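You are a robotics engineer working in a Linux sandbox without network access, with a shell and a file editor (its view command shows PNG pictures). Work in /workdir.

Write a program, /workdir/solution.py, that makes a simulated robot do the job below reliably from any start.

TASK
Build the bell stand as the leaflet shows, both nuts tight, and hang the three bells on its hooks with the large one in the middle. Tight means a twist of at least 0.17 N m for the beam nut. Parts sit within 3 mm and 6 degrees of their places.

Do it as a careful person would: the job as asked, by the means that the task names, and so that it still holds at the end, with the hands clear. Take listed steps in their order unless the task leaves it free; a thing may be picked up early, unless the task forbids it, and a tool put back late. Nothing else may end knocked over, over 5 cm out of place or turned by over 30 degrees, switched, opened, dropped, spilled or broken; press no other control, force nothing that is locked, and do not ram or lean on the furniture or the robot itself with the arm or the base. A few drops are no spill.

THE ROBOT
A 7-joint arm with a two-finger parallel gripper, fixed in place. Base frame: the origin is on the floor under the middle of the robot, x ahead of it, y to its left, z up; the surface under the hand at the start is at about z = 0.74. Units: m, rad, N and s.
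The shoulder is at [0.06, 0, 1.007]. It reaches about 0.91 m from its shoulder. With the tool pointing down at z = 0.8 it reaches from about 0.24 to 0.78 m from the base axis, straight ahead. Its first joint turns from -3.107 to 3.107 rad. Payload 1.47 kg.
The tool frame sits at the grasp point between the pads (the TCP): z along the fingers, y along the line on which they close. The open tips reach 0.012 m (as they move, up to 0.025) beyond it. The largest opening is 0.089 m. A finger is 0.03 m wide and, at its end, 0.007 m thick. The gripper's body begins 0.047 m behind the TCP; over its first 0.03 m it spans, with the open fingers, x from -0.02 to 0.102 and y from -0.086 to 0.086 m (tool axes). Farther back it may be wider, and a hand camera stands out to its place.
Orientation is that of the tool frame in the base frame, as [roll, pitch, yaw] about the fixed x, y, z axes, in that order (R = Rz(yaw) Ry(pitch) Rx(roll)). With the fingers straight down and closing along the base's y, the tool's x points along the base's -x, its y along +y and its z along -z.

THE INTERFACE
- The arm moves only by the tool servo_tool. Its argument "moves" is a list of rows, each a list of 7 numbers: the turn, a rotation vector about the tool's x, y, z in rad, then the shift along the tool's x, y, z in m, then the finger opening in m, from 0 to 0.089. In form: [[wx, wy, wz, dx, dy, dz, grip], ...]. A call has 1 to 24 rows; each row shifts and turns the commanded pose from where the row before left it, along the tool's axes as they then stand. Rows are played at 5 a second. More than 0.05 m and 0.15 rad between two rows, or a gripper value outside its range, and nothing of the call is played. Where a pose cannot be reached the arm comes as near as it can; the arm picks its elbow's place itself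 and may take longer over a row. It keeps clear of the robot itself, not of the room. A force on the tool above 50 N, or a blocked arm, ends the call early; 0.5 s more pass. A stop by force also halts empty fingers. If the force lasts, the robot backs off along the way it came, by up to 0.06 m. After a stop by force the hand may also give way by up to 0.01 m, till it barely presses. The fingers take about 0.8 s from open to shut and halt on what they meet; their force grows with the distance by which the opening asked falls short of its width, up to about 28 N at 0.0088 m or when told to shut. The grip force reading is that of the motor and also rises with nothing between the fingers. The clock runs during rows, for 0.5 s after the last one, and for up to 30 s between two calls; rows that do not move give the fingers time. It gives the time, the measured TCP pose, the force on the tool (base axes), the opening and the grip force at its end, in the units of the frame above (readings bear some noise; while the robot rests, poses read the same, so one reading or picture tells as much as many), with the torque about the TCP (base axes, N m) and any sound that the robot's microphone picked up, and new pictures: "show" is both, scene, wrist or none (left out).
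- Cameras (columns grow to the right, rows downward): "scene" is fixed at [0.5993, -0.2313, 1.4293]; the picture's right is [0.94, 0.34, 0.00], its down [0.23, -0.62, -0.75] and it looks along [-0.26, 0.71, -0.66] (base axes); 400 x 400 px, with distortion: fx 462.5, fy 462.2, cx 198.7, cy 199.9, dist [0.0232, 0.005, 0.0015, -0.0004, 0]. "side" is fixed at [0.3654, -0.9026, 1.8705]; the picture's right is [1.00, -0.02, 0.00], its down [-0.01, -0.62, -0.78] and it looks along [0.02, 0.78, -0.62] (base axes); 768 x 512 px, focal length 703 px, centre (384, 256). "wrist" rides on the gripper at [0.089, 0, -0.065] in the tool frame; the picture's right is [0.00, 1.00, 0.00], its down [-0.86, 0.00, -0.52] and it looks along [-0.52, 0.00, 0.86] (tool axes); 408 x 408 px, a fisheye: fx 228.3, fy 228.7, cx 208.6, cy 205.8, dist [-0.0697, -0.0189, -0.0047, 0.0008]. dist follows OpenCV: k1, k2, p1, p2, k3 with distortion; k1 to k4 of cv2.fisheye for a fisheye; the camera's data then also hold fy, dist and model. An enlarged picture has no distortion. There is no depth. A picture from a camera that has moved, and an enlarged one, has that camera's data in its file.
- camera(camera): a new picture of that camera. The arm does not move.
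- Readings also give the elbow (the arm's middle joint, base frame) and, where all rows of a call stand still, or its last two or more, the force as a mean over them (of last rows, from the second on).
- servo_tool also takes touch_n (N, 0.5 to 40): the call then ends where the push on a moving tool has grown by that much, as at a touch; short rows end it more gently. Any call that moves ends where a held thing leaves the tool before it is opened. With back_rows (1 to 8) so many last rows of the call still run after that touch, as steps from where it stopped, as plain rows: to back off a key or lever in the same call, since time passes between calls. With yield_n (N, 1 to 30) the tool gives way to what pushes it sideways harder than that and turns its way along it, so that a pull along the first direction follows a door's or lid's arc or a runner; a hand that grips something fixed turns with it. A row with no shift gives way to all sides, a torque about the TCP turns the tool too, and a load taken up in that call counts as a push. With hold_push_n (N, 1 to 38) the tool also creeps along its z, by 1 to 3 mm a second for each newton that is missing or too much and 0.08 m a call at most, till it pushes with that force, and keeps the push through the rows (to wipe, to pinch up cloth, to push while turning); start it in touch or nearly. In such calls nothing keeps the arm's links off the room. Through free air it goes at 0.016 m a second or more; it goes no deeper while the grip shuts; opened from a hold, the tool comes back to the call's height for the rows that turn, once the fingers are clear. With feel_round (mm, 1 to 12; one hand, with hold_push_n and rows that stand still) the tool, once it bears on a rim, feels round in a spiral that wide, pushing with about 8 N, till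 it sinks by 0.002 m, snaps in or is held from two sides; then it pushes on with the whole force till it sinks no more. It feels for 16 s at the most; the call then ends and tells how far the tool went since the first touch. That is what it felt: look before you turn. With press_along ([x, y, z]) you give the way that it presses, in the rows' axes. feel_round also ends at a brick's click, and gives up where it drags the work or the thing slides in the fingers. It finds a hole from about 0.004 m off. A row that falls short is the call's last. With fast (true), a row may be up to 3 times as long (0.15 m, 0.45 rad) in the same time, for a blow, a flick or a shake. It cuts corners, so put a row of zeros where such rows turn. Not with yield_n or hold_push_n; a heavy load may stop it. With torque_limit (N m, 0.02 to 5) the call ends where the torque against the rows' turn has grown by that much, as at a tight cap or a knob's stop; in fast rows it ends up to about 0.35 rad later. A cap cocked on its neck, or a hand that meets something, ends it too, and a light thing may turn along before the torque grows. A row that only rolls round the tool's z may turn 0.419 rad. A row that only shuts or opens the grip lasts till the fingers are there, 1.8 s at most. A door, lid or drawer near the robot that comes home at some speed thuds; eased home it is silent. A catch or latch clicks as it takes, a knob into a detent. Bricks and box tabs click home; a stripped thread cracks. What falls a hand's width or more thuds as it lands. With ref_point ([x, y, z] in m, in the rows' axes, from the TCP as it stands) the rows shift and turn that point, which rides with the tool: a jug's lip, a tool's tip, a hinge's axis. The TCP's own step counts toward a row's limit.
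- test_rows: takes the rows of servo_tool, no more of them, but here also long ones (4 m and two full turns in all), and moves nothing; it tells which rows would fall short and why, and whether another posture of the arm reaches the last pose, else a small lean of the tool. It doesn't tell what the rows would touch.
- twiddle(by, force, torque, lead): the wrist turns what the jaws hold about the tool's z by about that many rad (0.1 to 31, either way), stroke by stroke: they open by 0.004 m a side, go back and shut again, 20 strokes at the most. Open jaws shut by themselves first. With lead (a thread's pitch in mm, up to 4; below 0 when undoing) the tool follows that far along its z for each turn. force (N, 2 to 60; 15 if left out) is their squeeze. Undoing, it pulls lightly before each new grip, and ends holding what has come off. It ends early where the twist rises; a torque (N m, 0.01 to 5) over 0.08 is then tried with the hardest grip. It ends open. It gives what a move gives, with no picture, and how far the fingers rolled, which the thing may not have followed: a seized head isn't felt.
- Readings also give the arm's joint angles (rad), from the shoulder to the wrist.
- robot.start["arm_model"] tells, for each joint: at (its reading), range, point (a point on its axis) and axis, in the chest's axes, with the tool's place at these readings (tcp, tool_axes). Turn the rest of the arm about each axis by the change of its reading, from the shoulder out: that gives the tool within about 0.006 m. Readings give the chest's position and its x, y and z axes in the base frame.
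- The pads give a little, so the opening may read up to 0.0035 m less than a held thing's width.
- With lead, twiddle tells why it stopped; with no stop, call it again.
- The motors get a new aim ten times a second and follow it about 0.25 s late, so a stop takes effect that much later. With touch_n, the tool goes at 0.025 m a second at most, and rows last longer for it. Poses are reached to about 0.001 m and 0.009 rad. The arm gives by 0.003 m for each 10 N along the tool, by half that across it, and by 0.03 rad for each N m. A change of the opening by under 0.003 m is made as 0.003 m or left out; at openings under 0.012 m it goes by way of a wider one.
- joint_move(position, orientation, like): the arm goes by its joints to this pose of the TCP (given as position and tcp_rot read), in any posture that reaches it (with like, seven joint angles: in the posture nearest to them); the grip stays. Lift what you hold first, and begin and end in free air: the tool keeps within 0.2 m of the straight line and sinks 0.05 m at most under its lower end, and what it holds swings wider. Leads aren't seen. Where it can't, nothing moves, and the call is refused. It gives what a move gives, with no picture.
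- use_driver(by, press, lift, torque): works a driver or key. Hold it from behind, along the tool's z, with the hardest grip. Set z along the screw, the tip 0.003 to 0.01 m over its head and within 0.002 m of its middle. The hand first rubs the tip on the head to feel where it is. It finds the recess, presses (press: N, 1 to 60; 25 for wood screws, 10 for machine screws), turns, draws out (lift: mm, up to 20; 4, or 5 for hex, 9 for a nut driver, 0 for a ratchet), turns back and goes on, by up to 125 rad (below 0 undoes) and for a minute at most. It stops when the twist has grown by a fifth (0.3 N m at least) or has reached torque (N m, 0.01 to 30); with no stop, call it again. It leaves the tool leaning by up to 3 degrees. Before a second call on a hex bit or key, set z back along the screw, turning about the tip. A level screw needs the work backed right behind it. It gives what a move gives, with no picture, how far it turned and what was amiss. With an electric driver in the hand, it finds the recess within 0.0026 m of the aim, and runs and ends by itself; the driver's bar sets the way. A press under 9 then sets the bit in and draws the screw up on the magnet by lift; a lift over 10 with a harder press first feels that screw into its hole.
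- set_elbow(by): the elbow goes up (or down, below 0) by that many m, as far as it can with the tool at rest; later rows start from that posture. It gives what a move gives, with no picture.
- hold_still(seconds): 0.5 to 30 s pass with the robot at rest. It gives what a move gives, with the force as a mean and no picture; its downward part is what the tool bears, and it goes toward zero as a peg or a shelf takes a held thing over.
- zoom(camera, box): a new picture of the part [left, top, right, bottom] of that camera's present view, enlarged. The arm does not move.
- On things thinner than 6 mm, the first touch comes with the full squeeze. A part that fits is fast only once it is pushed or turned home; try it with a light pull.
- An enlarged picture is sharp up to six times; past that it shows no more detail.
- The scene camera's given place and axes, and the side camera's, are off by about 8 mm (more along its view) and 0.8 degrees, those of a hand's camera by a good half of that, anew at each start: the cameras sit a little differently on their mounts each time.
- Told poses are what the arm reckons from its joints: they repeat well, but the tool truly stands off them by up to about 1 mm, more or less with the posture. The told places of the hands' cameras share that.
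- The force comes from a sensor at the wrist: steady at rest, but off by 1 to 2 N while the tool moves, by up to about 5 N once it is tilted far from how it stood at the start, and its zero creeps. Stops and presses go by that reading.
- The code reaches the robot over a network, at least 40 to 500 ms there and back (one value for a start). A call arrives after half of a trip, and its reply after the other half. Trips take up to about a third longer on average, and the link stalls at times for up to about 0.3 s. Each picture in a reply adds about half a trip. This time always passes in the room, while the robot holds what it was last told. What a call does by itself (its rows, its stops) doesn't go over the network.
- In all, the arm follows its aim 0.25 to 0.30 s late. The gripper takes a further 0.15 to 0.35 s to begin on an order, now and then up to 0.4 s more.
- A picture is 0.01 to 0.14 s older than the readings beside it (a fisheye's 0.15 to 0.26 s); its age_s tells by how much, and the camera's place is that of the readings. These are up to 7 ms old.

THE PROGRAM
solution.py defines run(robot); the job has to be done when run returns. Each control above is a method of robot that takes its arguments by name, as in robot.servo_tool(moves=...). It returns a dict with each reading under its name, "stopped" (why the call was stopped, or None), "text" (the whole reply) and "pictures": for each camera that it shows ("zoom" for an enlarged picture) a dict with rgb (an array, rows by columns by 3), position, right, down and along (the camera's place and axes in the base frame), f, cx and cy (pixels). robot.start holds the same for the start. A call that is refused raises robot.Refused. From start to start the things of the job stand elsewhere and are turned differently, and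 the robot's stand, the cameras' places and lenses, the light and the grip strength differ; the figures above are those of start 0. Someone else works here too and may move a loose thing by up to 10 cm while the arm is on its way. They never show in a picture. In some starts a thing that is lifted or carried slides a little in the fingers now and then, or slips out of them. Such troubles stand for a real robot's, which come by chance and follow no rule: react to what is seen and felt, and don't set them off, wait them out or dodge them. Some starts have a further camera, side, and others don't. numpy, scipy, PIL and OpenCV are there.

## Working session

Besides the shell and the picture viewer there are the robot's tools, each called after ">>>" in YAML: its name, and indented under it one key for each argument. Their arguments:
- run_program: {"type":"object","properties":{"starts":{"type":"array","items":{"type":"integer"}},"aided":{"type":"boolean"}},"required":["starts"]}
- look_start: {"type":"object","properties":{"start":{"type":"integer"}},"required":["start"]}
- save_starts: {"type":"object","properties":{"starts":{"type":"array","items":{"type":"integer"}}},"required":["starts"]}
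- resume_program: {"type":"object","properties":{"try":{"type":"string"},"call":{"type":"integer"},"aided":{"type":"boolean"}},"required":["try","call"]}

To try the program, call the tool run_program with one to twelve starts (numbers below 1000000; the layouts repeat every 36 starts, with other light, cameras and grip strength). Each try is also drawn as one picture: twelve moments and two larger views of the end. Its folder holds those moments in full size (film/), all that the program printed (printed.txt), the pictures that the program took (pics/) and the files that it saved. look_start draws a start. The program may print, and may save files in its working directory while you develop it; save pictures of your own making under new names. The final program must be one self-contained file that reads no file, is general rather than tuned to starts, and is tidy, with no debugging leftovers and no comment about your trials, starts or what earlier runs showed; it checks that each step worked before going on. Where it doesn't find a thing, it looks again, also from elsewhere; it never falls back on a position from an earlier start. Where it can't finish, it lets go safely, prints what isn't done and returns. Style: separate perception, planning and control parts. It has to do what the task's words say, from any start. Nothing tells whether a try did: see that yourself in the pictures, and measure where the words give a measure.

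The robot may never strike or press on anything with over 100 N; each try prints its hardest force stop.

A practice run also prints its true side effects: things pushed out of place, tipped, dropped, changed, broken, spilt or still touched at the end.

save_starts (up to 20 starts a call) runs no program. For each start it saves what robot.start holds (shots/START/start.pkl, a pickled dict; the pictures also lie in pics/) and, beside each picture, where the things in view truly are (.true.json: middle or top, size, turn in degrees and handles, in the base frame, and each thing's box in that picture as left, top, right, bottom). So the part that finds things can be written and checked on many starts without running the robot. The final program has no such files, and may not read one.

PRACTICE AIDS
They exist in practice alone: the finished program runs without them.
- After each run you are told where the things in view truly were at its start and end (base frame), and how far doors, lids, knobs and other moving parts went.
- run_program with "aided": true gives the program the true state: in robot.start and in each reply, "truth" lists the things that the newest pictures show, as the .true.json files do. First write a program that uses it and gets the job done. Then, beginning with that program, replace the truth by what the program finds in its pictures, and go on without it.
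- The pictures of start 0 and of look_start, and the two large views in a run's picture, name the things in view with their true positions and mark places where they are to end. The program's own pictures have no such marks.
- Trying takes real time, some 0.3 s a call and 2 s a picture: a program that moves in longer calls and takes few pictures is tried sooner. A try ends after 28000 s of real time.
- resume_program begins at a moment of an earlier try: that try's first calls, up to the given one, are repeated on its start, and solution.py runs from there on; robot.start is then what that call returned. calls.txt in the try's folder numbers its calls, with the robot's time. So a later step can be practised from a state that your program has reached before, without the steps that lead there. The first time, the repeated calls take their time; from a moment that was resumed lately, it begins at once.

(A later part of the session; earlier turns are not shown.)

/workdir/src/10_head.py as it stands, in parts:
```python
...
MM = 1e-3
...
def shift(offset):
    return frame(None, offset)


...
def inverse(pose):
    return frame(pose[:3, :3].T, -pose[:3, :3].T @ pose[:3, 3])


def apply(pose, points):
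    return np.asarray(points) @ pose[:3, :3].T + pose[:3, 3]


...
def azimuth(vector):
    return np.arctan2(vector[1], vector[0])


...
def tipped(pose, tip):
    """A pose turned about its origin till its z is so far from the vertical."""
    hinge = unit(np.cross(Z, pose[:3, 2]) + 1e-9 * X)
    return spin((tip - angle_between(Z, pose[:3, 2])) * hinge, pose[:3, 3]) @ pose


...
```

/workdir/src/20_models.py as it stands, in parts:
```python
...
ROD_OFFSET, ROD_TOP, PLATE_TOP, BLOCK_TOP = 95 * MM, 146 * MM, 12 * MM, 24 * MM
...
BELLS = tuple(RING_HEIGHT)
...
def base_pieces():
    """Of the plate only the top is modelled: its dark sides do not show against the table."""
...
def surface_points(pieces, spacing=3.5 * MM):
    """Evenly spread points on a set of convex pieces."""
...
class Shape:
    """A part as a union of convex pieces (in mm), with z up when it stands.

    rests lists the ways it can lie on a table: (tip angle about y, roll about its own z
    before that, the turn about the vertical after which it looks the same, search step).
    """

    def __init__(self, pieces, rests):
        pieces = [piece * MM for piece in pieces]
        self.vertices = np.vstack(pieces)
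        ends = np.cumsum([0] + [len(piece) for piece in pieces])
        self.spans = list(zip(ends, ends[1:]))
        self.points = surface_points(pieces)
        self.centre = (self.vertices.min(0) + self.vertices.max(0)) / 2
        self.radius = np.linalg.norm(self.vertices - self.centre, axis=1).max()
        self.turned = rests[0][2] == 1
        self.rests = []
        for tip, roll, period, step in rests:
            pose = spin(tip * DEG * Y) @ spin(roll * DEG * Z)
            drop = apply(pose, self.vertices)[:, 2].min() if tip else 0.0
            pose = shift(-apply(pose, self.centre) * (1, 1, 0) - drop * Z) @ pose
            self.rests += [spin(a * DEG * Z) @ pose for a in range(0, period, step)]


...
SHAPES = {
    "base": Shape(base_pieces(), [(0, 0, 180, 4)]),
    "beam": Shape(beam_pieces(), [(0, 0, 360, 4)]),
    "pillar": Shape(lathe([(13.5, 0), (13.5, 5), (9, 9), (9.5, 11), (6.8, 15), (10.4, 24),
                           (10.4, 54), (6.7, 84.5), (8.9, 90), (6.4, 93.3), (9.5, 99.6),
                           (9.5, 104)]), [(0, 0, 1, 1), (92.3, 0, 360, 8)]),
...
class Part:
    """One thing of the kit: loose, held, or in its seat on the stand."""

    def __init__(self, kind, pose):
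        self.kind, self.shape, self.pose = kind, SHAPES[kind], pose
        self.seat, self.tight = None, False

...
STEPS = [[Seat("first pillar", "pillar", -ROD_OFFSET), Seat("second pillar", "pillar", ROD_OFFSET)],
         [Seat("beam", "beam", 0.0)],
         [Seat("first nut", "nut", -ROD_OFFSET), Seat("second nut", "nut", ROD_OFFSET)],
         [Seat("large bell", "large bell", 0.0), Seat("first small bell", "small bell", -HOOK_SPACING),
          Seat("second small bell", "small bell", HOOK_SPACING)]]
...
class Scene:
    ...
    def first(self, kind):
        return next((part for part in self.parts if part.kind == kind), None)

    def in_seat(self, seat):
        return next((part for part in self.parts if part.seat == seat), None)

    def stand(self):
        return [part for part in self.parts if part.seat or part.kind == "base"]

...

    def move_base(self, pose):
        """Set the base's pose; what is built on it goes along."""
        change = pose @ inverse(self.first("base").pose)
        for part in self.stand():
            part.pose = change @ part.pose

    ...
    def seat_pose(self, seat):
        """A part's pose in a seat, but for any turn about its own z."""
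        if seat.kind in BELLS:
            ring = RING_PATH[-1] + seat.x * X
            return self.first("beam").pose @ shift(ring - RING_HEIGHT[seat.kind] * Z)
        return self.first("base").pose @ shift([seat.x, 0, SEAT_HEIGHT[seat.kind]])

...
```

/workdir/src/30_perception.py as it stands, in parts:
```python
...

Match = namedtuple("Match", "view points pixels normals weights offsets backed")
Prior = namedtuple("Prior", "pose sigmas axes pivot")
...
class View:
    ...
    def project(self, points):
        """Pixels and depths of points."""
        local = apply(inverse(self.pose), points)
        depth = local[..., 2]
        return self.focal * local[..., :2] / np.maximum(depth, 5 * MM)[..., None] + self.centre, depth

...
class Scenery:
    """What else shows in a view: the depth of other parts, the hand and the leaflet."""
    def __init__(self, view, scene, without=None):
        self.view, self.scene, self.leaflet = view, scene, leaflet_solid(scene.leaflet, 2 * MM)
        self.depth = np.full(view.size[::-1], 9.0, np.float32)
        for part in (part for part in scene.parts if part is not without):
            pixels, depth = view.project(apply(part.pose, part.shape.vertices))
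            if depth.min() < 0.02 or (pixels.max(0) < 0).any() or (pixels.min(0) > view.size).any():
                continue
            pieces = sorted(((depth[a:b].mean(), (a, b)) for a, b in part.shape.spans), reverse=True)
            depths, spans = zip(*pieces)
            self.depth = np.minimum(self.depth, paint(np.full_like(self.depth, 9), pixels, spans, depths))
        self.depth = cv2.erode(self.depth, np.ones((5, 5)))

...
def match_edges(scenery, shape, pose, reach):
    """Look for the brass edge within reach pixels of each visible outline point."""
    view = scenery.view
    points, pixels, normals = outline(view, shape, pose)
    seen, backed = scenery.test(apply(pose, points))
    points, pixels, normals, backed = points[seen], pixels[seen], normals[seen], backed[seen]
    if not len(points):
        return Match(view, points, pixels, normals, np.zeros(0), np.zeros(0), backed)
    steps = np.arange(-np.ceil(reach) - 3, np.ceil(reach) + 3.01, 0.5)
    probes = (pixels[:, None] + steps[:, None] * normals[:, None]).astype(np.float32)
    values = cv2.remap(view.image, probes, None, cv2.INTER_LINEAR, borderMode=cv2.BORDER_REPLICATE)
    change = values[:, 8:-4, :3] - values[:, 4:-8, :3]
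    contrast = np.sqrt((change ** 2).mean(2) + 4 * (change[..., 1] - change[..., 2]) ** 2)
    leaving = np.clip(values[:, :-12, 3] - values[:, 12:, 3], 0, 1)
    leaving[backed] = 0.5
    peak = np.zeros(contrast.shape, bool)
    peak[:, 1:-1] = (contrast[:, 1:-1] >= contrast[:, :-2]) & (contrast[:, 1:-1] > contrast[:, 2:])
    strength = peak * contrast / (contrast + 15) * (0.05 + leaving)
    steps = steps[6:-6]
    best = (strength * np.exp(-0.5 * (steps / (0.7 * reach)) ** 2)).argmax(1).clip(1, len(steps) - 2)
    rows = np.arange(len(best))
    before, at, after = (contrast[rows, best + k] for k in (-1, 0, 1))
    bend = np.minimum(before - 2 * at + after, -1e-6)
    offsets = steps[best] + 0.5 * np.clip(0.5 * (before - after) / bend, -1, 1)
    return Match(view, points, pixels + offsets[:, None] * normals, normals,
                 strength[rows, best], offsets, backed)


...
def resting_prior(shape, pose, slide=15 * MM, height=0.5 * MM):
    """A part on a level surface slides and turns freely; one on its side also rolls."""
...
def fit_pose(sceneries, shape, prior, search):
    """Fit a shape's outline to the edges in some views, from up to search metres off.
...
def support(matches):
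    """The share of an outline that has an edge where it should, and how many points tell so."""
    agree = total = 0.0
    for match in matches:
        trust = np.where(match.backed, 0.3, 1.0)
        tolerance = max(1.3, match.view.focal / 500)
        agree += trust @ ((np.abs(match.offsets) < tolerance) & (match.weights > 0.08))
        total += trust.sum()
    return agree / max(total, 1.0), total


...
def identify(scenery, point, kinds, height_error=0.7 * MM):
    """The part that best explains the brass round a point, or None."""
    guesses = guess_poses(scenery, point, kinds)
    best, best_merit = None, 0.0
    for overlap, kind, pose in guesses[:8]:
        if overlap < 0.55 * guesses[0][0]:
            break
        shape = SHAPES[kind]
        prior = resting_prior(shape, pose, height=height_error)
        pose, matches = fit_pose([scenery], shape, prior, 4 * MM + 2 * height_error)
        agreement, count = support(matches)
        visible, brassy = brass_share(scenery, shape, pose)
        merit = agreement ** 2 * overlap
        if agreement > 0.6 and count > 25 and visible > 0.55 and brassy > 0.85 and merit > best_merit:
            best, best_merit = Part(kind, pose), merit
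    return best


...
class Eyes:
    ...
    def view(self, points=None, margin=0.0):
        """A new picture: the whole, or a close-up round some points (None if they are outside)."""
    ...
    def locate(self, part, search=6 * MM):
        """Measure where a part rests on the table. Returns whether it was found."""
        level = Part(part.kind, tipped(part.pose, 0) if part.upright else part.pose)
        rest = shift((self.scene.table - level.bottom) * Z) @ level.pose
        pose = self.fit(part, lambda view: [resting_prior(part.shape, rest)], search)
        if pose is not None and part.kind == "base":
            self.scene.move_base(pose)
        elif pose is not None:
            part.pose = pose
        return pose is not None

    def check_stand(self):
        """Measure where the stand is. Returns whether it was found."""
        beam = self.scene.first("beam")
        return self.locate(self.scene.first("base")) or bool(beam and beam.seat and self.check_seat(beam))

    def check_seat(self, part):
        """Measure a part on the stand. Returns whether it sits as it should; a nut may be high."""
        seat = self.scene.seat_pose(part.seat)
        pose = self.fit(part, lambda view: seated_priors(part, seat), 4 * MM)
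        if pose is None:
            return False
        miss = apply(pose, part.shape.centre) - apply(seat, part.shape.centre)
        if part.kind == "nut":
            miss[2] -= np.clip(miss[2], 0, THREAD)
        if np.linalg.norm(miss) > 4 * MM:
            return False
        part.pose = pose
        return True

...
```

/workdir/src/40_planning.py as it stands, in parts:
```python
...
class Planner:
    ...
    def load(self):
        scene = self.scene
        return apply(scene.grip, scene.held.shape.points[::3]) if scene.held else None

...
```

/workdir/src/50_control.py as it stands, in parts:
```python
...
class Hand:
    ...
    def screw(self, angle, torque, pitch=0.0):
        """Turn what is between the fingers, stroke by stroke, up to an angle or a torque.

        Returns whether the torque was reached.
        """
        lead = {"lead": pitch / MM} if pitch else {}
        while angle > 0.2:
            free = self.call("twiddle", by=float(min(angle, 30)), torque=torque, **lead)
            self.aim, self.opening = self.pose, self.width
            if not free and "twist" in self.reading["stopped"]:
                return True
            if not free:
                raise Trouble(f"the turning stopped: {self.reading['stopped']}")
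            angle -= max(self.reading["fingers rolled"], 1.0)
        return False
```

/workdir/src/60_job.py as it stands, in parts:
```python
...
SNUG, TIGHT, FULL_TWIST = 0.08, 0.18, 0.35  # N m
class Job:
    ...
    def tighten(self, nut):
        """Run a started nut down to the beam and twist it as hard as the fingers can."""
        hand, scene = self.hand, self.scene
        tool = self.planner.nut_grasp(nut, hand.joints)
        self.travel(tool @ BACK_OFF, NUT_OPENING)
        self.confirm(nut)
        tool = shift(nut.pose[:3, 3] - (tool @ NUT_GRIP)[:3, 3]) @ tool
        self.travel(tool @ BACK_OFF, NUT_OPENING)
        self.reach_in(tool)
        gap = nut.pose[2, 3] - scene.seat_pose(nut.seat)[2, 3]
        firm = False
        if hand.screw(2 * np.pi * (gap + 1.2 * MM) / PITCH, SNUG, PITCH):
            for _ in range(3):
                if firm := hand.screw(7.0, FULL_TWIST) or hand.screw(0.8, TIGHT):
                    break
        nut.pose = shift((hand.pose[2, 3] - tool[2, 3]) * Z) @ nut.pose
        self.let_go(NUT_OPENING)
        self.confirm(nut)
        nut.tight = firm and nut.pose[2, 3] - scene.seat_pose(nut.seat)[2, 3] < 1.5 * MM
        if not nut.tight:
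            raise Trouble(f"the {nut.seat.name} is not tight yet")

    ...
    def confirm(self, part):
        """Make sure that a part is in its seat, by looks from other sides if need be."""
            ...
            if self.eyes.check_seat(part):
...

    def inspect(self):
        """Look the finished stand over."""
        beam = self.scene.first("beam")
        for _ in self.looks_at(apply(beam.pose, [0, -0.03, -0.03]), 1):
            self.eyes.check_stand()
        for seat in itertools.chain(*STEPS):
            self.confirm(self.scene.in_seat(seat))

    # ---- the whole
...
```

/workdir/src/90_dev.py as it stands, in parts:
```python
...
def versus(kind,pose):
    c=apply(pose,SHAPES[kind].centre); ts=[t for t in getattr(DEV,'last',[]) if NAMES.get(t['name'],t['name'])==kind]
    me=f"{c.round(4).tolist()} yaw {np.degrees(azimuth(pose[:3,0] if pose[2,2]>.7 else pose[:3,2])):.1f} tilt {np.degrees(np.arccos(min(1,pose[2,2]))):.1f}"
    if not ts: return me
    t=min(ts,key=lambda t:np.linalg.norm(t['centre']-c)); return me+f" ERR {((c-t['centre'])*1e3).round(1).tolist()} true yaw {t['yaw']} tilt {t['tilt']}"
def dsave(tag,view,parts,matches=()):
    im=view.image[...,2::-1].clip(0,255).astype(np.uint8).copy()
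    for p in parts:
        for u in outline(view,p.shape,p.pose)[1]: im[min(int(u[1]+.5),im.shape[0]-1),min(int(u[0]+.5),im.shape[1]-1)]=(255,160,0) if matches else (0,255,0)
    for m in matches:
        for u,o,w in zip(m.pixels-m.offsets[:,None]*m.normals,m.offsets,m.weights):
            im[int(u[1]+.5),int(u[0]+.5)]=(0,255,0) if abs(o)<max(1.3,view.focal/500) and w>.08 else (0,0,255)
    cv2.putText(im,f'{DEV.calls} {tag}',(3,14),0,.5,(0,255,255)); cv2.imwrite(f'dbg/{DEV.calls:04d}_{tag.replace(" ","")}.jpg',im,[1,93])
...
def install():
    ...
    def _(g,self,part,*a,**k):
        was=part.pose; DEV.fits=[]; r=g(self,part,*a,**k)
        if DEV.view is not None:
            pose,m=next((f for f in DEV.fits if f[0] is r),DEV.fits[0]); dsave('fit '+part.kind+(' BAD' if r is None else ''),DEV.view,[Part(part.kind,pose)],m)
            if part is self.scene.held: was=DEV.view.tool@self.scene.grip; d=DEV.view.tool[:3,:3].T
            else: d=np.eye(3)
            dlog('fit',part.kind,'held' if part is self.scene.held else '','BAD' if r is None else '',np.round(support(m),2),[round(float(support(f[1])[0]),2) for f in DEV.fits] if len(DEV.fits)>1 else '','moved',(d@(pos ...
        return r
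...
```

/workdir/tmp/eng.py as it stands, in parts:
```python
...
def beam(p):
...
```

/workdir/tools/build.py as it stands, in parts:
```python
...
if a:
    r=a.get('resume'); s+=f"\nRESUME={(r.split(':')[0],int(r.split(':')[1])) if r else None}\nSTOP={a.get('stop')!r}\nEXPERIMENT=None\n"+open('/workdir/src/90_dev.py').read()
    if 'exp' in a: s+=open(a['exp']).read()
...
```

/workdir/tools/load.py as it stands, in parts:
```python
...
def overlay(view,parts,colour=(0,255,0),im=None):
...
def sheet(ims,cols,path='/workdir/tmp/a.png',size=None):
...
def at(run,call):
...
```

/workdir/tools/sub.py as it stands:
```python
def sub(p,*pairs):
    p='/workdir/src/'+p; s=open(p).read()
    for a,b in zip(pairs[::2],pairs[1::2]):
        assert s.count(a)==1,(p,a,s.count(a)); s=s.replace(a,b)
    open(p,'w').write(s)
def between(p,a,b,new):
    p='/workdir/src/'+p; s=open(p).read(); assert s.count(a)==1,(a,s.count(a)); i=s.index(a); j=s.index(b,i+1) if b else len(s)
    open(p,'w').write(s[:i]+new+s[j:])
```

View /workdir/tmp/a.png

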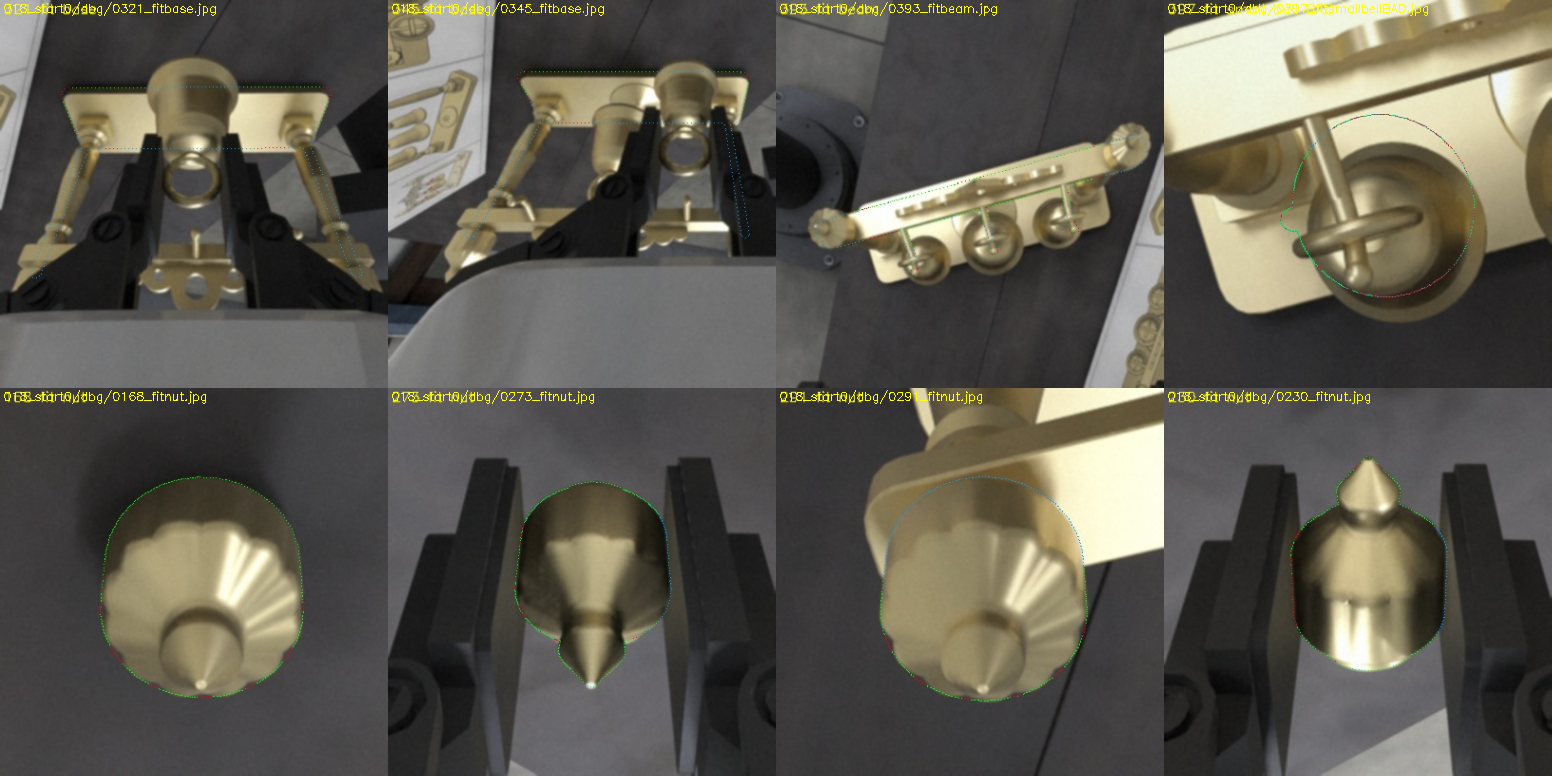

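```bash
cd /workdir && python3 - <<'E'
exec(open('/workdir/tools/sub.py').read())
sub('20_models.py','''    before that, the turn about the vertical after which it looks the same, search step).
    """

    def __init__(self, pieces, rests):
        pieces = [piece * MM for piece in pieces]
        self.vertices = np.vstack(pieces)
        ends = np.cumsum([0] + [len(piece) for piece in pieces])
        self.spans = list(zip(ends, ends[1:]))
        self.points = surface_points(pieces)
        self.centre = (self.vertices.min(0) + self.vertices.max(0)) / 2
        self.radius = np.linalg.norm(self.vertices - self.centre, axis=1).max()
''','''    before that, the turn about the vertical after which it looks the same, search step).
    Below the height skirt it has sides that are left out of the pieces.
    """

    def __init__(self, pieces, rests, skirt=-1.0, points=None):
        self.pieces, self.skirt = pieces, skirt
        self.vertices = np.vstack(pieces) * MM
        ends = np.cumsum([0] + [len(piece) for piece in pieces])
        self.spans = list(zip(ends, ends[1:]))
        self.points = surface_points([piece * MM for piece in pieces]) if points is None else points
        self.centre = (self.vertices.min(0) + self.vertices.max(0)) / 2
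''',
'"base": Shape(base_pieces(), [(0, 0, 180, 4)]),','"base": Shape(base_pieces(), [(0, 0, 180, 4)], PLATE_TOP + 0.1 * MM),',
'''    def __init__(self, kind, pose):
        self.kind, self.shape, self.pose = kind, SHAPES[kind], pose
''','''    def __init__(self, kind, pose, shape=None, members=None):
        self.kind, self.pose, self.shape = kind, pose, shape or SHAPES[kind]
        self.members = members or [self]
''',
'''    def move_base(self''','''    def whole_stand(self):
        """The base and all that is built on it, as one part."""
        base, members = self.first("base"), self.stand()
        placed = [(inverse(base.pose) @ part.pose, part.shape) for part in members]
        pieces = [apply(pose, piece * MM) / MM for pose, shape in placed for piece in shape.pieces]
        points = np.vstack([apply(pose, shape.points) for pose, shape in placed])
        return Part("base", base.pose, Shape(pieces, [(0, 0, 360, 4)], base.shape.skirt, points), members)

    def move_base(self''')
sub('30_perception.py','"view points pixels normals weights offsets backed")','"view points pixels normals weights offsets backed tolerance")',
'''        for part in (part for part in scene.parts if part is not without):
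''','''        for part in (part for part in scene.parts if not without or part not in without.members):
''',
'''        return Match(view, points, pixels, normals, np.zeros(0), np.zeros(0), backed)
''','''        return Match(view, points, pixels, normals, np.zeros(0), np.zeros(0), backed, 0.0)
    below, depth = view.project(apply(pose, points - 5 * MM * Z))
    backed |= (points[:, 2] < shape.skirt) & (((below - pixels) * normals).sum(1) > 0.7)
''',
'''                 strength[rows, best], offsets, backed)''','''                 strength[rows, best], offsets, backed, np.maximum(0.4 * MM * view.focal / depth, 1.3))''',
'''        tolerance = max(1.3, match.view.focal / 500)
        agree += trust @ ((np.abs(match.offsets) < tolerance) & (match.weights > 0.08))''','''        agree += trust @ ((np.abs(match.offsets) < match.tolerance) & (match.weights > 0.08))''',
"if agreement > 0.6 and count > 25 and","if agreement > 0.74 and count > 25 and",
'''            self.scene.move_base(pose)
        elif pose is not None:
            part.pose = pose
''','''            self.scene.move_base(pose)
        if pose is not None:
            part.pose = pose
''',
'''        beam = self.scene.first("beam")
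        return self.locate(self.scene.first("base")) or bool(beam and beam.seat and self.check_seat(beam))
''','''        return self.locate(self.scene.whole_stand())
''',
'''        miss = apply(pose, part.shape.centre) - apply(seat, part.shape.centre)
''','''        miss = apply(pose, part.shape.centre * Z) - apply(seat, part.shape.centre * Z)
''',
'''        if np.linalg.norm(miss) > 4 * MM:
            return False
        part.pose = pose
''','''        if np.linalg.norm(miss) > 4 * MM:
            return False
        part.pose = seat if part.kind == "pillar" else pose
''',
'''        level = Part(part.kind, tipped(part.pose, 0) if part.upright else part.pose)
''','''        level = Part(part.kind, tipped(part.pose, 0) if part.upright else part.pose, part.shape)
''')
sub('50_control.py','''            if not free and "twist" in self.reading["stopped"]:
                return True
''','''            if not free and ("twist" in self.reading["stopped"] or "too hard" in self.reading["stopped"]):
                return True
''')
sub('60_job.py','''                if firm := hand.screw(7.0, FULL_TWIST) or hand.screw(0.8, TIGHT):
                    break
''','''                hand.screw(7.0, FULL_TWIST)
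                if firm := hand.screw(0.8, TIGHT):
                    break
''',
'''        for seat in itertools.chain(*STEPS):
            self.confirm(self.scene.in_seat(seat))
''','''        for seat in itertools.chain(*STEPS[2:]):
            self.confirm(self.scene.in_seat(seat))
''')
sub('90_dev.py',"zip(m.pixels-m.offsets[:,None]*m.normals,m.offsets,m.weights)","zip(m.pixels-m.offsets[:,None]*m.normals,m.offsets/np.maximum(m.tolerance,1e-6),m.weights)","abs(o)<max(1.3,view.focal/500)","abs(o)<1","[Part(part.kind,pose)],m)","[Part(part.kind,pose,part.shape)],m)",
"c=apply(pose,SHAPES[kind].centre); ts","c=apply(pose,SHAPES[kind].centre-(kind=='base')*.006*Z); ts")
E
export OPENBLAS_NUM_THREADS=1; cat > tmp/t1.py <<'E'
exec(open('/workdir/tools/load.py').read())
ims=[]
_,_,good,_=at('018_start0',317)
for c in (68,97,129,179,278,321,345,369):
    start,s,sc,v=at('018_start0',c)
    if c>321:
        sc.move_base(good.first('base').pose)
        for p in sc.stand():
            if p.kind in BELLS: p.pose=sc.seat_pose(p.seat)
    for p in sc.stand():
        if p.kind=='pillar': p.pose=sc.seat_pose(p.seat)
    if sc.held: sc.held.pose=v.tool@sc.grip
    t=time.time(); w=sc.whole_stand(); scn=Scenery(v,sc,w); out=[]
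    for reach in (1.5*MM,5*MM):
        pose,m=fit_pose([scn],w.shape,resting_prior(w.shape,shift((sc.table-w.bottom)*Z)@tipped(w.pose,0)),reach)
        out.append((np.round(support(m),2),((pose[:3,3]-[.398,.352,.74])*1e3).round(1),round(np.degrees(azimuth(pose[:3,0])),1)))
    print(c,out,round(time.time()-t,1)); ims.append(overlay(v,[Part('base',pose,w.shape)]))
sheet(ims,4,size=380)
E
python3 tmp/t1.py
```

```text
68 [(array([  1., 229.]), array([-0.6, -0.4, -0.4]), np.float64(74.7)), (array([  1., 229.]), array([-0.6, -0.4, -0.4]), np.float64(74.7))] 0.1
97 [(array([  0.91, 172.5 ]), array([ 0.2,  0.2, -0.3]), np.float64(74.8)), (array([  0.91, 172.5 ]), array([ 0.2,  0.2, -0.3]), np.float64(74.8))] 0.1
129 [(array([ 1., 98.]), array([ 0. , -0.1, -0.4]), np.float64(74.8)), (array([ 1., 98.]), array([ 0. , -0.1, -0.4]), np.float64(74.8))] 0.1
179 [(array([  1. , 102.9]), array([-0.5, -0. , -0.4]), np.float64(74.7)), (array([  1. , 102.9]), array([-0.5, -0. , -0.4]), np.float64(74.7))] 0.1
278 [(array([  1. , 103.2]), array([ 0.4, -0.3, -0.5]), np.float64(74.8)), (array([  1. , 103.2]), array([ 0.4, -0.3, -0.5]), np.float64(74.8))] 0.1
321 [(array([  0.98, 217.2 ]), array([ 0.2, -0.6, -0.3]), np.float64(74.9)), (array([  0.98, 217.2 ]), array([ 0.2, -0.6, -0.2]), np.float64(74.9))] 0.1
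345 [(array([  0.92, 218.9 ]), array([-0.4, -0.5, -0.3]), np.float64(74.8)), (array([  0.93, 217.9 ]), array([-0.4, -0.5, -0.3]), np.float64(74.8))] 0.1
369 [(array([  0.78, 250.9 ]), array([ 0.1, -0.8, -0.5]), np.float64(74.9)), (array([  0.78, 249.9 ]), array([ 0.1, -0.8, -0.5]), np.float64(74.9))] 0.2
```

```bash
cd /workdir && wc -l src/*.py && cat tools/build.py
```

```text
   112 src/10_head.py
   310 src/20_models.py
   650 src/30_perception.py
   471 src/40_planning.py
   108 src/50_control.py
   373 src/60_job.py
   121 src/90_dev.py
  2145 total
import glob,sys,os
# build.py [dev] [resume=RUN:CALL] [stop=KIND] [exp=FILE]
a=dict((x.split('=')+[1])[:2] for x in sys.argv[1:])
s='\n\n'.join(open(f).read() for f in sorted(glob.glob('/workdir/src/[1-8]*.py')))
if a:
    r=a.get('resume'); s+=f"\nRESUME={(r.split(':')[0],int(r.split(':')[1])) if r else None}\nSTOP={a.get('stop')!r}\nEXPERIMENT=None\n"+open('/workdir/src/90_dev.py').read()
    if 'exp' in a: s+=open(a['exp']).read()
compile(s,'solution.py','exec'); open('/workdir/solution.py','w').write(s); print(len(s.split('\n')),'lines')
```

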